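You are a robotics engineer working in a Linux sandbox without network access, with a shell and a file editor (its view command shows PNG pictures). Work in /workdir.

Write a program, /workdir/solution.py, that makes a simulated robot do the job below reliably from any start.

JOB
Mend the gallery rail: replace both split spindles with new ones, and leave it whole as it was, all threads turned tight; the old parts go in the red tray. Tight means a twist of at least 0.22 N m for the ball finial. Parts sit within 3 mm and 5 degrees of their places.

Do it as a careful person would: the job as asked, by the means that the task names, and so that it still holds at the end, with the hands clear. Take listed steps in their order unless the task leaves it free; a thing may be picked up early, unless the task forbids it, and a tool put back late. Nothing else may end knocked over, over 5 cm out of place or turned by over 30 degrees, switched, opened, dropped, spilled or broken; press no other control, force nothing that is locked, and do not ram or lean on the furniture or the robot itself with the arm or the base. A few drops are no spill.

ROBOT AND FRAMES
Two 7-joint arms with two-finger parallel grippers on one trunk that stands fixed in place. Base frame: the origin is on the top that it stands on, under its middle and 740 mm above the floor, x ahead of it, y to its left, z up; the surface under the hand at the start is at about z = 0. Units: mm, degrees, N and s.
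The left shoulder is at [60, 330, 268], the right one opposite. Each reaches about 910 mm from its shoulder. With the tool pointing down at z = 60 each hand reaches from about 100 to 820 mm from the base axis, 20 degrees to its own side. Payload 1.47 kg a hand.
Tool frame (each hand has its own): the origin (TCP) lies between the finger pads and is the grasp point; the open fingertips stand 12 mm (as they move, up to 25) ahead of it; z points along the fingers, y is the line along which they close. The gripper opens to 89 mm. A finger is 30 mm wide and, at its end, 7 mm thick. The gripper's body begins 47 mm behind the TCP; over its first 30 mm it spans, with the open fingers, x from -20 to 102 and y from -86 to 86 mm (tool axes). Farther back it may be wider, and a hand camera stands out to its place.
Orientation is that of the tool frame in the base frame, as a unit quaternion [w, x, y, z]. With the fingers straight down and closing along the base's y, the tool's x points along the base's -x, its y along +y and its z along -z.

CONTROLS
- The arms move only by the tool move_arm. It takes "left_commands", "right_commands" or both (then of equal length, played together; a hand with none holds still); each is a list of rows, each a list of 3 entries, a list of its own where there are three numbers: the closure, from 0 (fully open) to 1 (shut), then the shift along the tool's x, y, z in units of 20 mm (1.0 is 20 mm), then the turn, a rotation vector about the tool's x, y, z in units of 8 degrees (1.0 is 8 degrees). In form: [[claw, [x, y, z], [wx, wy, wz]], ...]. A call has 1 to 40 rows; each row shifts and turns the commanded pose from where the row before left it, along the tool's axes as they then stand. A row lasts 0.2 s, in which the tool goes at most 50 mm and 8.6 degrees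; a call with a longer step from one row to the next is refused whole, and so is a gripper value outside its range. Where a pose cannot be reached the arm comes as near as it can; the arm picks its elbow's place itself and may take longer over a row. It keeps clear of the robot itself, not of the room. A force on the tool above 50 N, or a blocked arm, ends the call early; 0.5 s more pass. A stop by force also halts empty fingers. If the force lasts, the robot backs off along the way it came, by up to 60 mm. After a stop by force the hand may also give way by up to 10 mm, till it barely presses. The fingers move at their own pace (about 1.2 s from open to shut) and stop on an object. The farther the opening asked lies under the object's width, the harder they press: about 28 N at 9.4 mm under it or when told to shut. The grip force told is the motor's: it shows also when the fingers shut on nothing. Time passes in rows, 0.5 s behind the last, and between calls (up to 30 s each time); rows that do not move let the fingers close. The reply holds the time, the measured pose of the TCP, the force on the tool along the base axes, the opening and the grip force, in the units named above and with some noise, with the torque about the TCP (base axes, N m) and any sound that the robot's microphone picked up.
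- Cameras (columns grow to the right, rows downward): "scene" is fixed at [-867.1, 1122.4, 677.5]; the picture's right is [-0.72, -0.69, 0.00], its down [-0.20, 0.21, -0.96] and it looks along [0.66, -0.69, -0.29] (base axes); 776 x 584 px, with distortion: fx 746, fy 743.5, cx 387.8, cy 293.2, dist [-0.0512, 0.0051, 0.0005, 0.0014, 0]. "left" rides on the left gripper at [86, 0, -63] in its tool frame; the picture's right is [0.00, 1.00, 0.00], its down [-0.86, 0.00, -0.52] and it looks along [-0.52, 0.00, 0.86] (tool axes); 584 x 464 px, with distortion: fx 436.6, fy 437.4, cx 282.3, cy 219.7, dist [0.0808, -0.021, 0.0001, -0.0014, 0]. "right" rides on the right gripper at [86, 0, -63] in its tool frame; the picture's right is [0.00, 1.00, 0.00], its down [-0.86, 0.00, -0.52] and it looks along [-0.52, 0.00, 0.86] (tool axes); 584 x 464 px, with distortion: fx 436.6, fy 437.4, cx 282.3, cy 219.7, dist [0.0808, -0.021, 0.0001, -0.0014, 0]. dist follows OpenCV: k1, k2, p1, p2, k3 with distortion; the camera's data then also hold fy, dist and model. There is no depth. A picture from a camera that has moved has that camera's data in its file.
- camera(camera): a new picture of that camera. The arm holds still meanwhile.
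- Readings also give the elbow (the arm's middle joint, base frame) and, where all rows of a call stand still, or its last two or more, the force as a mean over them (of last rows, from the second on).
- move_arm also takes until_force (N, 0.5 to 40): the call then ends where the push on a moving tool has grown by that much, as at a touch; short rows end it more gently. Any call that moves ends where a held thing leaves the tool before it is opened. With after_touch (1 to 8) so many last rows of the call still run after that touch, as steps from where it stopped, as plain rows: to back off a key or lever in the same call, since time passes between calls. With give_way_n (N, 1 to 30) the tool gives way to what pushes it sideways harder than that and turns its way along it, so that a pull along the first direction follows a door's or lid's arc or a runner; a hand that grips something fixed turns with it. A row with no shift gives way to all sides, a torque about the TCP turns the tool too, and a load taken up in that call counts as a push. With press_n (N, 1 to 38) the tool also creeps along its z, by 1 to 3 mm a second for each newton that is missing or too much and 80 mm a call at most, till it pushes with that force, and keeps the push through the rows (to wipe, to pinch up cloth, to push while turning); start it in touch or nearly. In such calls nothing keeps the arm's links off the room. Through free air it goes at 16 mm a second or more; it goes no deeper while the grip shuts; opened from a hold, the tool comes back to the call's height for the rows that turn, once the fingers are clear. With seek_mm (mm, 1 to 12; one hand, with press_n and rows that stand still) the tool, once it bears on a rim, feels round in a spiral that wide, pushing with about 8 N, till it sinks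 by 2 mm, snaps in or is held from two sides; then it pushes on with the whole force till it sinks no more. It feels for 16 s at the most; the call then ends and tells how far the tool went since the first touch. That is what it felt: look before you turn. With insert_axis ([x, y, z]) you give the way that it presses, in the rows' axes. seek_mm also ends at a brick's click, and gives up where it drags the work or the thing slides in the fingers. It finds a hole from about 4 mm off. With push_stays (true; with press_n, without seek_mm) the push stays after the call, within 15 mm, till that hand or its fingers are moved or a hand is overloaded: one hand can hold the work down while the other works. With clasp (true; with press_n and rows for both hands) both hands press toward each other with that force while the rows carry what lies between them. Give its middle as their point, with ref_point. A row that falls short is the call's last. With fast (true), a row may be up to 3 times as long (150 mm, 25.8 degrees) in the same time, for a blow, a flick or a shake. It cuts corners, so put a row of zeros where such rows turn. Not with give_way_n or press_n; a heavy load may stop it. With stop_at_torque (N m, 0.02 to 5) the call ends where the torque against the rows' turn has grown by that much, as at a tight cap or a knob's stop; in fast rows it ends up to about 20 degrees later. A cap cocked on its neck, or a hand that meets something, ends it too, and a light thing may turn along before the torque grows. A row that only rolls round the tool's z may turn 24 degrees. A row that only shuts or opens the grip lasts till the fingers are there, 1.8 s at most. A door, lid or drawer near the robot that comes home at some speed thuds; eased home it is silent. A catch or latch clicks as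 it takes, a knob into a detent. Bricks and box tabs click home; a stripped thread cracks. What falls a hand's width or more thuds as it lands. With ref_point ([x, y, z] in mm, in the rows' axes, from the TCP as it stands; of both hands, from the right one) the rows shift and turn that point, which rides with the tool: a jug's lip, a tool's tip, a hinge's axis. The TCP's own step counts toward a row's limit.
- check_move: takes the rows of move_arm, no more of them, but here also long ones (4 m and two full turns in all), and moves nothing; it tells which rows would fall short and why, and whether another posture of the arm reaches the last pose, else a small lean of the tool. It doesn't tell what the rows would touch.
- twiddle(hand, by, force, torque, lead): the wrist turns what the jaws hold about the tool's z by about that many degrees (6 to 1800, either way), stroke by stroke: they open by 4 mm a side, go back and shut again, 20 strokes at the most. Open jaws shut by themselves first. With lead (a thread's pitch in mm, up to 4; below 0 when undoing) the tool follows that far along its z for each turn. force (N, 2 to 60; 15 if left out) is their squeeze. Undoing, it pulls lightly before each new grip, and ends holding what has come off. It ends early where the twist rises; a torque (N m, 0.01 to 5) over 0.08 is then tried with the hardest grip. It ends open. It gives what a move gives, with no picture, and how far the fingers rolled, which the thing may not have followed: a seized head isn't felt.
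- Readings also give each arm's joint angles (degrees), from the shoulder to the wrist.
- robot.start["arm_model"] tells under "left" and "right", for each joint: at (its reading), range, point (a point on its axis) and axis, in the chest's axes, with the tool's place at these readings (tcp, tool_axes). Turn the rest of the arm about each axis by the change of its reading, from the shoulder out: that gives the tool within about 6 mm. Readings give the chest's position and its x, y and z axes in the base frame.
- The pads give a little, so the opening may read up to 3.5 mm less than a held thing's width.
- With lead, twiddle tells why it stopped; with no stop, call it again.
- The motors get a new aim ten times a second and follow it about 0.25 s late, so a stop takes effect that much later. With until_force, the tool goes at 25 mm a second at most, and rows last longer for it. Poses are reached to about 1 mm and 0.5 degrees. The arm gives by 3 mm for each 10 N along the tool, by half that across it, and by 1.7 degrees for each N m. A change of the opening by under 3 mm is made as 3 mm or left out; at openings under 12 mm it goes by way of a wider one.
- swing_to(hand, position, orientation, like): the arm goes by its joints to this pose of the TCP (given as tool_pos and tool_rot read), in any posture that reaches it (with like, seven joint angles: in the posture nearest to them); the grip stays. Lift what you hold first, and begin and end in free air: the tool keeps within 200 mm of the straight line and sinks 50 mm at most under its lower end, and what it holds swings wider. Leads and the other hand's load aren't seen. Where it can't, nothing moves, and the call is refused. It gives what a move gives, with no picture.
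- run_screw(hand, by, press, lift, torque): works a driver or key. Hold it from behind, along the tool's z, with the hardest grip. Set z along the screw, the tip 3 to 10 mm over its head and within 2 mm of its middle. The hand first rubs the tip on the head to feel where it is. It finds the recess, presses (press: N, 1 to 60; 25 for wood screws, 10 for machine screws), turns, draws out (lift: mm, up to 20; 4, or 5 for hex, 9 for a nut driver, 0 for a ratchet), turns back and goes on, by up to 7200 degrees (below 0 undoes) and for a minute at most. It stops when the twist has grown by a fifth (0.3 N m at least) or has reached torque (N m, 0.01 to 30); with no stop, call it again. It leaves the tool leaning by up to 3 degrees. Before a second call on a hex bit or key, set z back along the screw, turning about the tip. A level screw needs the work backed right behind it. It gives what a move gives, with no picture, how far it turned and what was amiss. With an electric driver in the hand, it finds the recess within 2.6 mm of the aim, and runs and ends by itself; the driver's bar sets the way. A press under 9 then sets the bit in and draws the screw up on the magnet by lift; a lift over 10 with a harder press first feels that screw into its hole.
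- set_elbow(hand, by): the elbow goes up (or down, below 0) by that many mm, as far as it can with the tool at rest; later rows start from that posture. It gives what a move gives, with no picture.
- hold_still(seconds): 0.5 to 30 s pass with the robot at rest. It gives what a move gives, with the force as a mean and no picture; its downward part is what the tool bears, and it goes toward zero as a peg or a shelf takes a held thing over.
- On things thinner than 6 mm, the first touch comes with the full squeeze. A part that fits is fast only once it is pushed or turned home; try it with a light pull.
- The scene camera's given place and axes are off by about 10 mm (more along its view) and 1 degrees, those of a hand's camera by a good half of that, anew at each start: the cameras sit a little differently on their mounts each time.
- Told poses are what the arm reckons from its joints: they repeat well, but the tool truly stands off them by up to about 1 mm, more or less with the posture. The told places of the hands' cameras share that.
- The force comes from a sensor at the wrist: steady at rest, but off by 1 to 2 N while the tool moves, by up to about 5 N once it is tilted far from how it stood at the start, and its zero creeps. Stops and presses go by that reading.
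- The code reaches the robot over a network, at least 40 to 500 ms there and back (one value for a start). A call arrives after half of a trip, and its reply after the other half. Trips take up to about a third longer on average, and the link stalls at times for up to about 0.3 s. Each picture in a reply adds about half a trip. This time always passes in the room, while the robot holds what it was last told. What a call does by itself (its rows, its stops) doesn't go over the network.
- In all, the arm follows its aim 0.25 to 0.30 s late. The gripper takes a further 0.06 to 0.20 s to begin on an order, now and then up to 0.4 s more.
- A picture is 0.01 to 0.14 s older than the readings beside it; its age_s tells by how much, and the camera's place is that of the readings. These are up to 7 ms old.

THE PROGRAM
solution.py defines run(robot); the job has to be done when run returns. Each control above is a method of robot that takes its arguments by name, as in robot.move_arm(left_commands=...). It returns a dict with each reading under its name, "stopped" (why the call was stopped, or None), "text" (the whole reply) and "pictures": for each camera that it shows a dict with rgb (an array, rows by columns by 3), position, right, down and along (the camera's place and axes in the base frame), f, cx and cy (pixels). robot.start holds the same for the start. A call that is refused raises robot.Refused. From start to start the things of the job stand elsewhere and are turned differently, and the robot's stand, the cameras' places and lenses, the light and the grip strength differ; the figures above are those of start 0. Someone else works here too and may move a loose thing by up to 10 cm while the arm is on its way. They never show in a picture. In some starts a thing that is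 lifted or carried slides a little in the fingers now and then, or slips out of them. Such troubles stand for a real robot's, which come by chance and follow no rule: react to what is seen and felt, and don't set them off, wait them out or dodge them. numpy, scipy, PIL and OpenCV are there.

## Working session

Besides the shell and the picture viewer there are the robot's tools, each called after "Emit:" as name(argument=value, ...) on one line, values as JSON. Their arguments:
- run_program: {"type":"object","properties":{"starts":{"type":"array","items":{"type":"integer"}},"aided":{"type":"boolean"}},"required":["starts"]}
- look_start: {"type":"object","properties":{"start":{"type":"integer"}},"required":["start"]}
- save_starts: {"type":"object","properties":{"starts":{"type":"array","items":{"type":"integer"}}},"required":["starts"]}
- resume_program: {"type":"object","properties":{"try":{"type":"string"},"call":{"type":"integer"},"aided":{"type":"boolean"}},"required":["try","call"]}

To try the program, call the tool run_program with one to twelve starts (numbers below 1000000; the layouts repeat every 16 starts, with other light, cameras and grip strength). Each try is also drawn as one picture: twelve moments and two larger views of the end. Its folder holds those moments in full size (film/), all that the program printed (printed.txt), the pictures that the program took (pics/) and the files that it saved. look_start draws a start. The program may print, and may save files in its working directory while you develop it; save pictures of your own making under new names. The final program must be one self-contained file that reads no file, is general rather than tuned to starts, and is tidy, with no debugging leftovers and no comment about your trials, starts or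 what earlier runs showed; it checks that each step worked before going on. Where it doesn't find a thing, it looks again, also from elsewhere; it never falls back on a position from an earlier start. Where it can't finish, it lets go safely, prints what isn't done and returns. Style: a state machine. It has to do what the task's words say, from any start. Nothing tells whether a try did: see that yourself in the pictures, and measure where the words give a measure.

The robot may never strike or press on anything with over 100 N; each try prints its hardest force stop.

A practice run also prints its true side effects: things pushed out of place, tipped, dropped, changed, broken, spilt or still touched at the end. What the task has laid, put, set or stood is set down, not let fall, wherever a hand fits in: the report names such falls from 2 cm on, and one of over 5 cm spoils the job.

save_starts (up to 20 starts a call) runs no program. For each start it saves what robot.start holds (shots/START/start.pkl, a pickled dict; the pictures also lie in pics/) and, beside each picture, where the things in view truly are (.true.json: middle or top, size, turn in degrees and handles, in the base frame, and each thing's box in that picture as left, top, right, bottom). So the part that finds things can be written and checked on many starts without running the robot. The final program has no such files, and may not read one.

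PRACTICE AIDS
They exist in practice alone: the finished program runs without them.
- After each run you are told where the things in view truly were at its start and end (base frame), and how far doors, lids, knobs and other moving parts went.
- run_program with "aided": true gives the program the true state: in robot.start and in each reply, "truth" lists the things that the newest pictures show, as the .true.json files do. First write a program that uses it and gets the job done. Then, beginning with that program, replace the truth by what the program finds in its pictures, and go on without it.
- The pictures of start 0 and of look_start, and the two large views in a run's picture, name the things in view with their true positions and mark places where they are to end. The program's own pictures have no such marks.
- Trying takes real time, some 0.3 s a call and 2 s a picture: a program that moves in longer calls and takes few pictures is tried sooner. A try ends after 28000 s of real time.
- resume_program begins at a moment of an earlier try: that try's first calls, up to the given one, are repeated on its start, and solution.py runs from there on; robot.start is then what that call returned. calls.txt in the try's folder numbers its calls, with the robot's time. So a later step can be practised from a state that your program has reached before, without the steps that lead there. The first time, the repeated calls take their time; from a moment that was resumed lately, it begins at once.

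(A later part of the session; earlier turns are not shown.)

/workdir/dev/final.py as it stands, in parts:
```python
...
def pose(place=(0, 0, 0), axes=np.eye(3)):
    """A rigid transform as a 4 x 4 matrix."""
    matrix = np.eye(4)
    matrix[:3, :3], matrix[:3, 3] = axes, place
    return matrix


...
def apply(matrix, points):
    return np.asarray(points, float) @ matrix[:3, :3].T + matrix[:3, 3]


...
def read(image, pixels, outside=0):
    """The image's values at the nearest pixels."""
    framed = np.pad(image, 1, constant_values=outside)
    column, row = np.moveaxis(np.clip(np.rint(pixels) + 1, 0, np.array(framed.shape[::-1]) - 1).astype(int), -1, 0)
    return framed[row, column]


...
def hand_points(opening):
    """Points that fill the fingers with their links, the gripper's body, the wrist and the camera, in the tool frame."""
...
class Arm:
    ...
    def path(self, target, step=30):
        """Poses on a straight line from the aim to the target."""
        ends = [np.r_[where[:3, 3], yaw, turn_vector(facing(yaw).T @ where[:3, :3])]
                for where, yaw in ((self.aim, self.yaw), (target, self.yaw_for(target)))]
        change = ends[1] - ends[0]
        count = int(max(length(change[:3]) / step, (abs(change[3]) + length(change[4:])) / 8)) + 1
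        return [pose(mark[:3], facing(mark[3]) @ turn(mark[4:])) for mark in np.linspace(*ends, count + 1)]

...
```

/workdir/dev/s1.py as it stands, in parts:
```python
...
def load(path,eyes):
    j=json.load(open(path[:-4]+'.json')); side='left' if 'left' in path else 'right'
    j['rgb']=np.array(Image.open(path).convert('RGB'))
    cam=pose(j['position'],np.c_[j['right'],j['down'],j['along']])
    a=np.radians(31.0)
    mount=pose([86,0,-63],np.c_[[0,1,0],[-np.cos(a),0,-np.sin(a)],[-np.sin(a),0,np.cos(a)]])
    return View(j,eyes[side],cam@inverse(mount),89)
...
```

```bash
cd /workdir && cat dev/p_vision.py; cat dev/ed.py; cat dev/overlay.py; cat dev/inj.py; cat dev/sum.py
```

```text
# ---------------------------------------------------------------- vision

class Eye:
    """What is learnt about a hand camera: how it truly sits, and how it shows grey."""

    def __init__(self):
        self.mount, self.grey = np.eye(4), None


def commonest(tints):
    """The middle of the densest cluster of tints."""
    middle = np.median(tints, axis=0)
    for width in np.geomspace(0.04, 0.01, 12):
        middle = np.average(tints, axis=0, weights=np.exp(-0.5 * (length(tints - middle, axis=1) / width) ** 2))
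    return middle


class View:
    """One undistorted picture of a hand camera."""

    def __init__(self, picture, eye, tool, opening):
        self.eye, self.tool = eye, tool
        self.focal, self.centre = np.array([picture['f'], picture['fy']]), np.array([picture['cx'], picture['cy']])
        lens = np.array([[self.focal[0], 0, self.centre[0]], [0, self.focal[1], self.centre[1]], [0, 0, 1]])
        self.told = pose(picture['position'], np.c_[picture['right'], picture['down'], picture['along']])
        raw = np.dstack([picture['rgb'], np.ones(picture['rgb'].shape[:2])]).astype(np.float32)
        flat = cv2.undistort(raw, lens, np.array(picture['dist']))
        self.rgb = cv2.GaussianBlur(flat[..., :3], (0, 0), 0.7)
        logs = np.log(self.rgb + 4)
        tint = logs[..., :2] - logs[..., 1:]
        if eye.grey is None:
            eye.grey = commonest(cv2.blur(tint, (5, 5))[logs.mean(axis=2) > np.median(logs) - 0.5])
        self.tint, self.shade = tint - eye.grey, logs.mean(axis=2) - np.median(logs)
        self.blind = (flat[..., 3] < 0.99).astype(np.uint8)
        if opening is not None:
            tip = fingertips(opening) + 2
            finger = np.array([(x, opening / 2 + y, z) for x in (-16, 16) for y, z in [(-2, tip), (11, tip), (-2, -30), (38, -30)]])
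            self.paint(self.blind, [finger, finger * [1, -1, 1]], tool, 1)
        self.blind = cv2.dilate(self.blind, np.ones((5, 5), np.uint8), borderValue=1)

    @property
    def camera(self):
        return self.told @ self.eye.mount

    def project(self, points, where=np.eye(4)):
        """Pixels and depths of points that are given in the frame `where`."""
        local = apply(inverse(self.camera) @ where, points)
        return local[..., :2] / np.maximum(local[..., 2:], 1) * self.focal + self.centre, local[..., 2]

    def paint(self, canvas, pieces, where, value):
        """Fills the outlines of convex pieces; returns each one's corners, in space and in the picture."""
        outlines = []
        for piece in pieces:
            pixels, depth = self.project(piece, where)
            if depth.min() > 15:
                order = cv2.convexHull(pixels.astype(np.float32), returnPoints=False)[:, 0]
                cv2.fillConvexPoly(canvas, np.rint(pixels[order] * 16).astype(np.int32), value, shift=4)
                outlines.append((piece[order], pixels[order]))
        return outlines

    def draw(self, parts):
        """Paints the parts from back to front. Returns the layer that shows in each pixel (0 for none),
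        and for each part its layer and outlines."""
        layers, drawn = np.zeros(self.blind.shape, np.uint8), {}
        order = sorted(parts, key=lambda part: length(part.place - self.camera[:3, 3]) / -100 + part.place[2])
        for layer, part in enumerate(order, 1):
            drawn[part] = layer, self.paint(layers, part.showing, part.pose, layer)
        layers[self.blind > 0] = 255
        return layers, drawn


def read(image, pixels, outside=0):
    """The image's values at the nearest pixels."""
    framed = np.pad(image, 1, constant_values=outside)
    column, row = np.moveaxis(np.clip(np.rint(pixels) + 1, 0, np.array(framed.shape[::-1]) - 1).astype(int), -1, 0)
    return framed[row, column]


def unlikeness(tints, name):
    """How far measured tints lie from a named one."""
    first, last = np.array(TINTS[name], np.float32)
    share = np.clip((tints - first) @ (last - first) / length(last - first) ** 2, 0, 1)
    return length(tints - first - share[..., None] * (last - first), axis=-1)


def outline_points(layers, layer, outlines, gap=3.0):
    """Points on a part's visible outline: in its own frame, in the picture, and their outward normals."""
    found = [np.zeros((0, 7))]
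    for corners, pixels in outlines:
        closed = np.c_[corners, pixels][np.r_[:len(pixels), 0]]
        sides = np.diff(closed, axis=0)
        sizes = length(sides[:, 3:], axis=1)
        ends = np.cumsum(sizes)
        marks = np.arange(gap / 2, ends[-1], gap)
        side = np.searchsorted(ends, marks)
        share = 1 - (ends[side] - marks) / sizes[side]
        normals = sides[side][:, [4, 3]] * [1, -1] / sizes[side, None]
        found.append(np.c_[closed[side] + share[:, None] * sides[side], normals])
    found = np.vstack(found)
    across = read(layers, found[:, None, 3:5] + np.array([-1.5, 1.3, 3.5])[:, None] * found[:, None, 5:], 255)
    free = (across[:, 0] == layer) & (across[:, 1:] < layer).all(axis=1)
    return found[free, :3], found[free, 5:]


def find_edges(view, pixels, normals, tint, reach):
    """Along each normal, the offset of the best edge that has the given tint inside, and its weight."""
    steps = np.arange(-reach - 4, reach + 5)
    lines = pixels[:, None] + steps[:, None] * normals[:, None]
    rgb, tints, shade = (cv2.remap(image, lines.astype(np.float32), None, cv2.INTER_LINEAR)
                         for image in (view.rgb, view.tint, view.shade))
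    colours = ndimage.uniform_filter1d(np.dstack([tints, 0.35 * shade]), 3, axis=1)
    inside, outside = colours[:, 2:-6], colours[:, 6:-2]
    slope = length(rgb[:, 2:] - rgb[:, :-2], axis=2)
    before, at, after = slope[:, 2:-4], slope[:, 3:-3], slope[:, 4:-2]
    own, other = (np.exp(-(unlikeness(side[..., :2], tint) / 0.09) ** 2) for side in (inside, outside))
    score = np.minimum(length(inside - outside, axis=2) / 0.15, 1) * np.sqrt(own) * np.clip(0.5 + own - other, 0, 1)
    score *= (at >= before) & (at > after) & (read(view.blind, lines, 1)[:, 4:-4] == 0)
    best = np.arange(len(pixels)), np.argmax(score * np.exp(-0.5 * (steps[4:-4] / reach) ** 2), axis=1)
    fine = 0.5 * (before[best] - after[best]) / np.minimum(before[best] - 2 * at[best] + after[best], -1e-3)
    return steps[4:-4][best[1]] + np.clip(fine, -0.5, 0.5), score[best]


def fit(views, parts, spread, scene=(), reaches=(8, 5, 3, 2), about=None, mount_spread=(0,) * 6):
    """Moves the parts as one, about the first one's frame, until their outlines lie on the pictures' edges.
    `spread` tells how far each of the six motions is expected to go, `mount_spread` the same for the camera
    on its hand. Returns the share of the outlines that the pictures bear out."""
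    frame, eye = parts[0].pose if about is None else about, views[0].eye
    within, mount = [inverse(frame) @ part.pose for part in parts], eye.mount
    scale = np.r_[spread, mount_spread].astype(float)
    free = np.eye(12)[:, scale > 0] * scale[:, None]

    def arrange(values):
        motion = free @ values
        moved = frame @ nudge(motion[:6])
        for part, own in zip(parts, within):
            part.pose = moved @ own
        eye.mount = mount @ nudge(motion[6:])
        return moved

    def misses(values):
        moved = arrange(values)
        return np.concatenate([np.sum((view.project(points, moved)[0] - targets) * normals, axis=1)
                               for view, points, normals, targets in matches])

    values = np.zeros(free.shape[1])
    for reach in reaches:
        matches, weights = [], []
        for view in views:
            layers, drawn = view.draw({*parts, *scene})
            for part, own in zip(parts, within):
                points, normals = outline_points(layers, *drawn[part])
                if len(points):
                    pixels = view.project(points, part.pose)[0]
                    offsets, scores = find_edges(view, pixels, normals, part.tint, reach)
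                    matches.append((view, apply(own, points), normals, pixels + offsets[:, None] * normals))
                    weights.append(scores)
        if not matches:
            return 0.0
        weights = np.concatenate(weights)
        for _ in range(4):
            miss = misses(values)
            slopes = np.array([misses(values + 1e-3 * step) - miss for step in np.eye(len(values))]).T / 1e-3
            trust = weights / (1 + (miss / (0.3 * reach)) ** 2) / (0.8 * reach) ** 2
            values -= np.linalg.solve(slopes.T @ (trust[:, None] * slopes) + np.eye(len(values)), slopes.T @ (trust * miss) + values)
        miss = misses(values)
    return float(np.mean((weights > 0.15) & (np.abs(miss) < 1.5)))


def cover(views, part, scene):
    """The share of the part's visible face that has its tint."""
    agree = []
    for view in views:
        layers, drawn = view.draw({part, *scene})
        face = ndimage.binary_erosion(layers == drawn[part][0], iterations=2) & (view.shade > -1.2)
        agree.append(unlikeness(view.tint[face], part.tint) < 0.06)
    return np.concatenate(agree).sum() / max(sum(map(len, agree)), 50)


def find_hole(view, face, span, least=0.35, radius=4.4, step=0.25):
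    """The middle of a dark hole within `span` (x, y) of the origin of a flat face, in its frame, or None."""
    ticks = [np.arange(-half - 7, half + 7, step) for half in span]
    points = grid(*ticks, [0])[:, :, 0]
    pixels = view.project(points, face)[0].astype(np.float32)
    shade = cv2.remap(view.shade, pixels, None, cv2.INTER_LINEAR)
    rim = length(grid(*[np.arange(-7, 7.01, step)] * 2), axis=-1) - radius
    outer, inner = (np.exp(-((rim - side) / 0.5) ** 2) for side in (0.7, -0.7))
    contrast = cv2.filter2D(shade, -1, outer / outer.sum() - inner / inner.sum())
    contrast[ndimage.maximum_filter(read(view.blind, pixels, 1), int(12 / step)) > 0] = 0
    contrast[np.any(np.abs(points[..., :2]) > span, axis=-1)] = 0
    return points.reshape(-1, 3)[np.argmax(contrast)] if contrast.max() > least else None
def sub(f,a,b):
    f='/workdir/dev/'+f; s=open(f).read(); assert s.count(a)==1,(f,a[:60],s.count(a)); open(f,'w').write(s.replace(a,b))
def between(f,a,b,new):
    f='/workdir/dev/'+f; s=open(f).read(); assert s.count(a)==1,(f,a,s.count(a)); i=s.index(a); j=s.index(b,i+1) if b else len(s); open(f,'w').write(s[:i]+new+s[j:])
A,J,B,F,V,P,G='p_arm.py p_job.py p_bench.py p_find.py p_vision.py p_parts.py p_geom.py'.split()


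# ======== DEV OVERLAY (not in the final program)
import pickle as _pk, traceback as _tb, time as _tm
np.set_printoptions(precision=1, suppress=True, linewidth=200)
_LOG = open('log.txt', 'w'); _DATA = []; _T = {}; _NOW = [0]; _SEEN = []
def _log(*a): print(f'[{_NOW[0]:.0f}]', *a, file=_LOG, flush=True)
def _six(T): return np.r_[T[:3, 3], turn_vector(T[:3, :3])]
def _truth(r):
    out = []
    for t in r.get('truth', []):
        if 'centre' not in t or 'tilt' not in t or t['name'] == 'rail leaflet': continue
        if not any(n == t['name'] and np.abs(np.array(c) - t['centre']).max() < 2 and abs(tl - t['tilt']) < 2 for n, c, tl in _SEEN[-40:]):
            _SEEN.append((t['name'], t['centre'], t['tilt'])); out.append(f"{t['name'][:6]}{[int(v) for v in t['centre']]} y{int(t['yaw'])} t{t['tilt']}")
    if 'truth' in r: _T['now'] = r['truth']
    if out and _NOW[0]: _log('   TRUE', *out)
def _cmp(part):
    names = {'finial': 'ball finial', 'handrail': 'handrail', 'spindle': 'turned spindle' if part.tint == 'new' else 'split spindle'}
    T = [t for t in _T.get('now', []) if t['name'] == names.get(part.shape)]
    s = f'{part.shape}/{part.tint} mid={part.middle} lean={lean(part.pose):.1f}'
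    if T:
        t = min(T, key=lambda t: length(part.middle - t['centre'])); s += f" ERR={part.middle - t['centre']} t{t['tilt']}"
    return s
class _Spy:
    def __init__(s, robot): s._r = robot; s.start = robot.start; s.Refused = robot.Refused; _truth(robot.start)
    def __getattr__(s, name):
        def call(**k):
            r = getattr(s._r, name)(**k); _NOW[0] = r.get('t', _NOW[0])
            side = k.get('hand') or k.get('camera') or ('left' if 'left_commands' in k else 'right')
            o = {a: b for a, b in k.items() if 'commands' not in a and a not in ('hand', 'like', 'orientation', 'position', 'insert_axis')}
            if name == 'check_move':
                if 'short' in r['text']: _log('   check', r['text'][:200])
            elif name == 'camera': _DATA.append(dict(tag=_T.get('state'), side=side, pic=r['pictures'][side], truth=r.get('truth'), t=_NOW[0]))
            elif name != 'hold_still':
                w, x, y, z = r[side + '_tool_rot']; R = Rotation.from_quat([x, y, z, w]).as_matrix(); yaw = wrap(bearing(R))
                snd = [l for l in r['text'].split('\n') if 'sound' in l or 'hear' in l]
                _log('  ', name[:4], side[0], np.array(r[side + '_tool_pos']), f'yaw {yaw:.0f} pitch {-turn_vector(facing(yaw).T @ R)[1]:.0f}', 'F', np.array(r[side + '_force']), 'o', r[side + '_opening'], 'q4,7', *np.round(r[side + '_joint angles'])[[3, 6]], o or '', (r['stopped'] or '')[:90], *snd)
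            _truth(r); return r
        return call
def _wrap(cls, name, after):
    f = getattr(cls, name)
    def g(s, *a, **k):
        r = f(s, *a, **k); after(s, r, *a); return r
    setattr(cls, name, g)
def _looked(arm, view): _DATA[-1].update(p=arm.tool[:3, 3], R=arm.tool[:3, :3], open=None if arm.held else arm.opening, mount=arm.eye.mount, grey=arm.eye.grey, parts=[(p.shape, p.tint, p.pose.copy()) for p in _T['job'].bench.scene] if _T['job'].bench else []); _log('   look', len(_DATA) - 1)
_wrap(Arm, 'look', _looked)
_wrap(Bench, 'fit_rail', lambda s, r, views, *a: _log(f' rail {r:.2f}', _six(s.base.pose), 'mount', _six(views[0].eye.mount)))
_wrap(Bench, 'measure', lambda s, r, views, part, *a: (not r or not s.seated(part) or _T['state'] != 'CHOOSE' or part.shape != 'spindle') and _log(' measure', r, _cmp(part), 'cover %.2f' % cover(views, part, s.scene)))
_wrap(Job, 'check_hold', lambda s, r: _log(' hold', _six(s.arm.hold)[:3], 'angle %.1f' % grip_angle(s.arm.hold), _cmp(s.arm.held)))
_wrap(Job, 'gauge', lambda s, r, *a: _log(' gauge %.2f' % r[0], r[1][:3, 3], 'angle %.1f' % grip_angle(r[1])))
_wrap(Job, 'find_near', lambda s, r, *a: _log(' found', a[0], [_cmp(p) for p in r]))
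_wrap(Job, 'find_tray', lambda s, r, *a: _log(' tray', _six(s.bench.tray.pose)))
_wrap(Job, 'lower_into', lambda s, r, *a: _log(' gap %.1f' % r, 'aimed', a[0]))
for _s in State:
    def _mk(f, n):
        def g(s):
            _T['state'] = n; _T['job'] = s; _log('STATE', n, s.part and (s.part.shape, s.part.tint), s.errand)
            try: return f(s)
            except Exception as e: _log('TROUBLE', repr(e)); raise
        return g
    setattr(Job, _s.name.lower(), _mk(getattr(Job, _s.name.lower()), _s.name))
_run = run
def run(robot):
    t0 = _tm.process_time()
    try: _run(_Spy(robot))
    except Exception: _log(_tb.format_exc()); raise
    finally: _log('cpu %.0f' % (_tm.process_time() - t0)); _pk.dump(_DATA, open('data.pkl', 'wb'))


# ======== DEV: drops on purpose, to practise recovery
_INJ = dict(rng=None, done=set(), left=None, P=dict(handrail=0.6, split=0.4, new=0.6, finial=0.5))
_send = Arm.send
def _inj_send(arm, rows, **o):
    job = _T.get('job'); I = _INJ
    if I['rng'] is None: I['rng'] = np.random.default_rng(int(_tm.time() * 1000) % 2**31)
    if not arm.held or _T['state'] in ('GRASP', 'UNSCREW', 'TIGHTEN'):
        I['left'] = None; return _send(arm, rows, **o)
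    part = arm.held; kind = part.tint if part.shape == 'spindle' else part.shape
    key = (id(part), job.errand)
    if key not in I['done']:
        I['done'].add(key)
        I['left'] = I['rng'].uniform(10, dict(handrail=330, split=480, new=380, finial=480)[kind]) if I['rng'].random() < I['P'][kind] else None
    if I['left'] is not None and 'press_n' not in o:
        for k, row in enumerate(rows):
            I['left'] -= 20 * length(row[1])
            if I['left'] < 0:
                I['left'] = None; claw = 1 - (arm.opening + 9) / 89
                rows = rows[:k] + [[claw, r[1], r[2]] for r in rows[k:k + 3]] + [[claw, [0, 0, 0], [0, 0, 0]]] * 2
                _log('INJECT', kind, job.errand); o.pop('until_force', None)
                arm.note(arm.robot.move_arm(**{arm.side + '_commands': rows[:40]}, **o)); arm.resync(); arm.claw = claw
                raise Dropped(f'(injected) {kind} at {arm.tool[:3, 3].round()}')
    return _send(arm, rows, **o)
Arm.send = _inj_send
import sys,glob,re
for d in sorted(glob.glob(f'/workdir/runs/{sys.argv[1]}*')):
    print('==',d.split('/')[-1]); seen=False; last=None
    for l in open(d+'/log.txt'):
        l=l.rstrip()
        if 'TROUBLE' in l: seen=True
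        if seen and re.search('TROUBLE|found|measure False|STATE MAKE|Error|STATE PARK',l):
            l=re.sub(r'\s+',' ',l).replace('TROUBLE ','').replace('Trouble','').replace('Dropped','D').replace('State.','')
            print('  ',l[:150])
```

```bash
cd /workdir && ls runs | tail -12; cat dev/dump.py; grep -n "look 14[3-9]" -B6 -A10 runs/026_start17/log.txt | cut -c1-190 | sed -n 1,70p
```

```text
024_start7
024_start8
024_start9
025_start2
026_start11
026_start12
026_start13
026_start14
026_start15
026_start16
026_start17
026_start8
import pickle,sys,cv2,numpy as np
st=sys.argv[1]; idx=[int(i) for i in sys.argv[4:]]; cols=int(sys.argv[2]); sc=float(sys.argv[3])
D=pickle.load(open(st if st.endswith('pkl') else f'runs/010_start{st}/data.pkl','rb'))
if not idx:
    print([(i,d['tag'],d['side'][0]) for i,d in enumerate(D)]); sys.exit()
ims=[]
for i in idx:
    im=cv2.resize(D[i]['pic']['rgb'][...,::-1],None,fx=sc,fy=sc,interpolation=cv2.INTER_AREA if sc<1 else cv2.INTER_CUBIC).copy(); cv2.putText(im,f"{i} {D[i]['tag']} {D[i]['side']}",(4,14),0,0.45,(0,255,255),1); ims.append(im)
while len(ims)%cols: ims.append(np.zeros_like(ims[0]))
cv2.imwrite('view/m.png',np.vstack([np.hstack(ims[i:i+cols]) for i in range(0,len(ims),cols)]))
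706-[1216]  hold [-0.5 -0.  24.8] angle 0.1 handrail/dark mid=[203.8 -24.8 122.8] lean=0.1 ERR=[-0.2  0.2  0.8] t0
707-[1216]  gap 0.8 aimed [203.7 -24.5 112. ]
708-[1218]    move l [203.8 -25.3 137.6] yaw -90 pitch 0 F [-0.4  0.1  0. ] o 58.5 q4,7 142.0 -29.0  
709-[1220]    move l [203.  -25.3 198.1] yaw -90 pitch 0 F [-0.6 -0.1 -0.1] o 58.5 q4,7 137.0 -31.0  
710-[1220] STATE CHOOSE ('handrail', 'dark') State.SEAT_HANDRAIL
711-[1224]    move l [336.5  51.4 253.2] yaw 15 pitch 17 F [-0.4  0.1  0. ] o 58.5 q4,7 120.0 46.0  
712:[1224]    look 143
713-[1226]    move l [336.3  51.4 282.4] yaw 15 pitch 17 F [-0.4  0.  -0.2] o 58.5 q4,7 116.0 46.0  
714-[1228]    move l [ 363.6 -108.   283.6] yaw -15 pitch 17 F [-0.2  0.   0.1] o 58.5 q4,7 76.0 43.0  
715-[1229]    move l [ 363.8 -107.6  279.9] yaw -15 pitch 17 F [-0.4  0.  -0.1] o 58.5 q4,7 77.0 43.0  
716:[1229]    look 144
717-[1229]  rail 0.98 [203.4 -24.8   0.    0.    0.   -0.3] mount [ 0.9 -4.4 12.2 -0.1 -0.5  0.1]
718-[1229]  measure True handrail/dark mid=[203.4 -24.8 122.2] lean=0.0 ERR=[-0.6  0.2  0.2] t0 cover 0.97
719-[1229] STATE GRASP ('finial', 'new') State.START_FINIAL
720-[1232]    move l [ 363.8 -107.6  280.1] yaw -15 pitch 17 F [-0.4  0.1  0. ] o 53.3 q4,7 77.0 43.0  
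721-[1234]    move l [ 364.  -107.6  283.5] yaw -15 pitch 17 F [-0.4  0.1 -0.3] o 53.3 q4,7 76.0 43.0  
722-[1235]    move l [333.3 -34.6 283.1] yaw -10 pitch 6 F [-0.4  0.  -0.1] o 53.3 q4,7 108.0 40.0  
723-[1238]    move l [270.  110.2 154.6] yaw -0 pitch -16 F [-0.5  0.4  0.3] o 53.3 q4,7 165.0 43.0  
724:[1238]    look 145
725-[1239]    move l [272.9 110.2 127.4] yaw -0 pitch -10 F [-0.5  0.   0.1] o 53.3 q4,7 164.0 40.0  
726-[1240]    move l [277.3 109.5  87.1] yaw -0 pitch -0 F [-0.2  0.1  0. ] o 53.3 q4,7 160.0 35.0  
727:[1240]    look 146
728-[1240]  measure True finial/new mid=[278.1 109.8  24.8] lean=0.0 ERR=[-0.9 -0.2 -0.2] t0 cover 1.00
729-[1243]    move l [277.  109.5  87. ] yaw -0 pitch -1 F [-0.4  0.2 -0.1] o 53.3 q4,7 160.0 35.0  
730-[1244]    move l [277.5 109.5  71.6] yaw -0 pitch 0 F [-0.3  0.   0.1] o 53.3 q4,7 160.0 36.0 {'until_force': 8} 
731-[1247]    move l [278.4 109.2  49.2] yaw -0 pitch 0 F [-0.6  0.4  2.6] o 53.3 q4,7 161.0 37.0 {'until_force': 8} stopped in row 9 (left hand): the force on the tool changed by as much as
732-[1247] TROUBLE Trouble('something is in the way of the finial')
733-[1247] STATE BACK_OFF ('finial', 'new') State.START_FINIAL
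734-[1248]    move l [278.2 109.2  49.4] yaw -0 pitch 0 F [-0.3  0.7  1.4] o 53.3 q4,7 161.0 37.0  
735-[1250]    move l [276.6 109.7 109.4] yaw -0 pitch 0 F [-0.4 -0.1 -0.3] o 53.3 q4,7 158.0 34.0  
736-[1253]    move l [277.  110.2 399.9] yaw -0 pitch 0 F [-0.4  0.2 -0.1] o 53.3 q4,7 116.0 34.0  
737-[1256]    swin l [300.5 429.3 399.6] yaw -0 pitch -0 F [-0.4  0.   0. ] o 53.3 q4,7 122.0 -6.0  
738-[1256] STATE CHOOSE ('finial', 'new') State.START_FINIAL
739-[1260]    move l [336.7  51.6 254.4] yaw 15 pitch 17 F [-0.5  0.  -0.4] o 53.3 q4,7 120.0 46.0  
740-[1262]    move l [335.5  49.4 253.4] yaw 15 pitch 17 F [-0.3  0.2 -0.2] o 53.3 q4,7 120.0 46.0  
741:[1262]    look 147
742-[1264]    move l [336.   48.6 283.3] yaw 15 pitch 17 F [-0.5  0.1 -0.1] o 53.3 q4,7 116.0 47.0  
743-[1266]    move l [ 363.7 -109.8  283.3] yaw -15 pitch 17 F [-0.7  0.1 -0.4] o 53.6 q4,7 75.0 42.0  
744-[1268]    move l [ 363.9 -109.7  280.9] yaw -15 pitch 17 F [-0.4  0.3  0. ] o 53.3 q4,7 75.0 42.0  
745:[1268]    look 148
746-[1268]  rail 0.97 [203.8 -24.6   0.    0.    0.   -0.2] mount [ 0.9 -4.4 12.2 -0.1 -0.5  0.1]
747-[1268]  measure True handrail/dark mid=[203.8 -24.6 122.1] lean=0.0 ERR=[-0.2  0.4  0.1] t0 cover 0.94
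748-[1268] STATE GRASP ('finial', 'new') State.START_FINIAL
749-[1270]    move l [ 363.8 -109.7  281. ] yaw -15 pitch 17 F [-0.3  0.1  0.1] o 53.3 q4,7 75.0 42.0  
750-[1272]    move l [ 363.7 -109.6  283.2] yaw -15 pitch 17 F [-0.5  0.   0. ] o 53.3 q4,7 75.0 42.0  
751-[1274]    move l [335.2 -37.9 283.4] yaw -15 pitch 6 F [-0.4  0.   0. ] o 53.3 q4,7 106.0 35.0  
752-[1276]    move l [270.8 114.  153.7] yaw -15 pitch -16 F [-0.4  0.2 -0.3] o 53.3 q4,7 168.0 27.0  
753:[1276]    look 149
754-[1278]    move l [279.  112.3 124.4] yaw -15 pitch -0 F [-0.7  0.1  0.2] o 53.3 q4,7 158.0 22.0  
755-[1279]    move l [278.4 111.9  86.4] yaw -15 pitch -0 F [-0.6  0.  -0.1] o 53.3 q4,7 160.0 22.0  
756-[1279]    look 150
757-[1279]  measure True finial/new mid=[278.  109.9  24.6] lean=0.0 ERR=[-1.  -0.1 -0.4] t0 cover 1.00
758-[1282]    move l [278.5 111.7  86.8] yaw -15 pitch -0 F [-0.5 -0.1  0. ] o 43.2 q4,7 160.0 22.0  
759-[1284]    move l [279.  111.7  71. ] yaw -15 pitch -0 F [-0.5  0.   0.1] o 43.2 q4,7 161.0 23.0 {'until_force': 8} 
760-[1286]    move l [279.5 111.6  49.5] yaw -15 pitch 0 F [-0.3  0.8  1.8] o 43.2 q4,7 161.0 24.0 {'until_force': 8} stopped in row 9 (left hand): the force on the tool changed by as much a
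761-[1286] TROUBLE Trouble('something is in the way of the finial')
762-[1286] STATE BACK_OFF ('finial', 'new') State.START_FINIAL
763-[1287]    move l [279.4 111.5  49.6] yaw -15 pitch -0 F [-0.3  0.6  1.4] o 43.2 q4,7 161.0 24.0  
```

```bash
cd /workdir && python dev/dump.py runs/026_start17/data.pkl 2 0.8 145 146 && ls runs/026_start17 runs/026_start17/film | head -40
```

```text
runs/026_start17:
calls.txt
data.pkl
film
film.png
log.txt
pics
printed.txt
solution.py

runs/026_start17/film:
00_0s.png
01_40s.png
02_78s.png
03_111s.png
04_158s.png
05_400s.png
06_555s.png
07_759s.png
08_1041s.png
09_1218s.png
10_1423s.png
11_1635s.png
```

View /workdir/view/m.png

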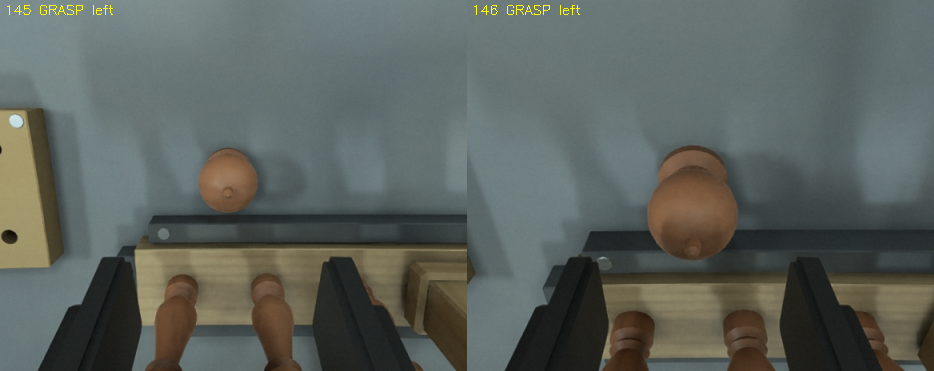

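```bash
cd /workdir && python - <<'E'
import cv2,json,numpy as np,sys
sys.path.insert(0,'dev')
exec(open('dev/final.py').read())
im=cv2.imread('start0/pics/000_scene.png'); j=json.load(open('start0/pics/000_scene.json'))
print(j.keys())
import pickle,glob
s=pickle.load(open(glob.glob('shots/0/start.pkl')[0],'rb')); p=s['pictures']['scene']; im=p['rgb'][...,::-1].copy()
R=np.c_[p['right'],p['down'],p['along']]; 
w,x,y,z=s['left_tool_rot']; T=pose(s['left_tool_pos'],Rotation.from_quat([x,y,z,w]).as_matrix())
def pr(P):
    L=(P-p['position'])@R
    return cv2.projectPoints(L,np.zeros(3),np.zeros(3),np.array([[p['f'],0,p['cx']],[0,p['fy'],p['cy']],[0,0,1.]]),np.array(p['dist']))[0][:,0]
c=pr(T[:3,3][None])[0]; x0,y0=int(c[0]-70),int(c[1]-150); k=5
crop=cv2.resize(im[max(y0,0):y0+180,x0:x0+140],None,fx=k,fy=k,interpolation=cv2.INTER_CUBIC); y0=max(y0,0)
c2=crop.copy()
for q in pr(apply(T,hand_points(89))): cv2.circle(c2,(int((q[0]-x0+.5)*k),int((q[1]-y0+.5)*k)),1,(0,255,255),-1)
cv2.imwrite('view/m.png',np.hstack([crop,c2]))
E
```

```text
dict_keys(['position', 'right', 'down', 'along', 'f', 'cx', 'cy', 'fy', 'dist', 'model', 'age_s'])
```

View /workdir/view/m.png

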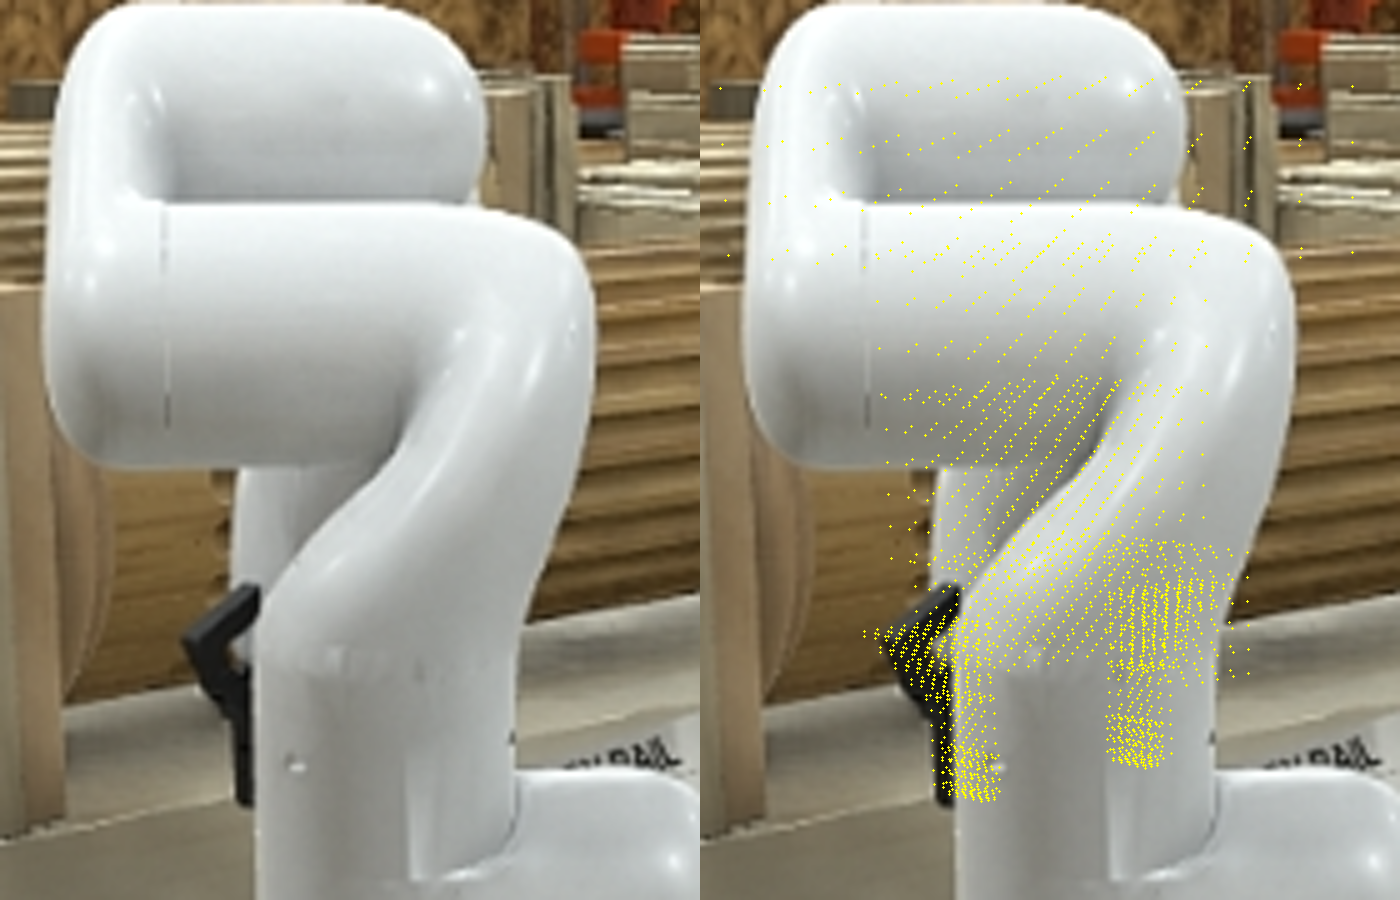

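```bash
cd /workdir && python - <<'E'
import cv2,json,numpy as np,sys,pickle,glob
exec(open('dev/final.py').read())
outs=[]
for st in (0,2,5):
    s=pickle.load(open(f'shots/{st}/start.pkl','rb')); p=s['pictures']['scene']; im=p['rgb'][...,::-1].copy()
    R=np.c_[p['right'],p['down'],p['along']]; 
    w,x,y,z=s['right_tool_rot']; T=pose(s['right_tool_pos'],Rotation.from_quat([x,y,z,w]).as_matrix())
    def pr(P):
        L=(P-p['position'])@R
        return cv2.projectPoints(L,np.zeros(3),np.zeros(3),np.array([[p['f'],0,p['cx']],[0,p['fy'],p['cy']],[0,0,1.]]),np.array(p['dist']))[0][:,0]
    c=pr(T[:3,3][None])[0]; x0,y0=int(c[0]-50),max(0,int(c[1]-120)); k=4
    crop=cv2.resize(im[y0:y0+140,x0:x0+100],None,fx=k,fy=k,interpolation=cv2.INTER_CUBIC)
    outs.append(crop)
cv2.imwrite('view/m.png',np.hstack(outs))
E
```

```text
(no output)
```

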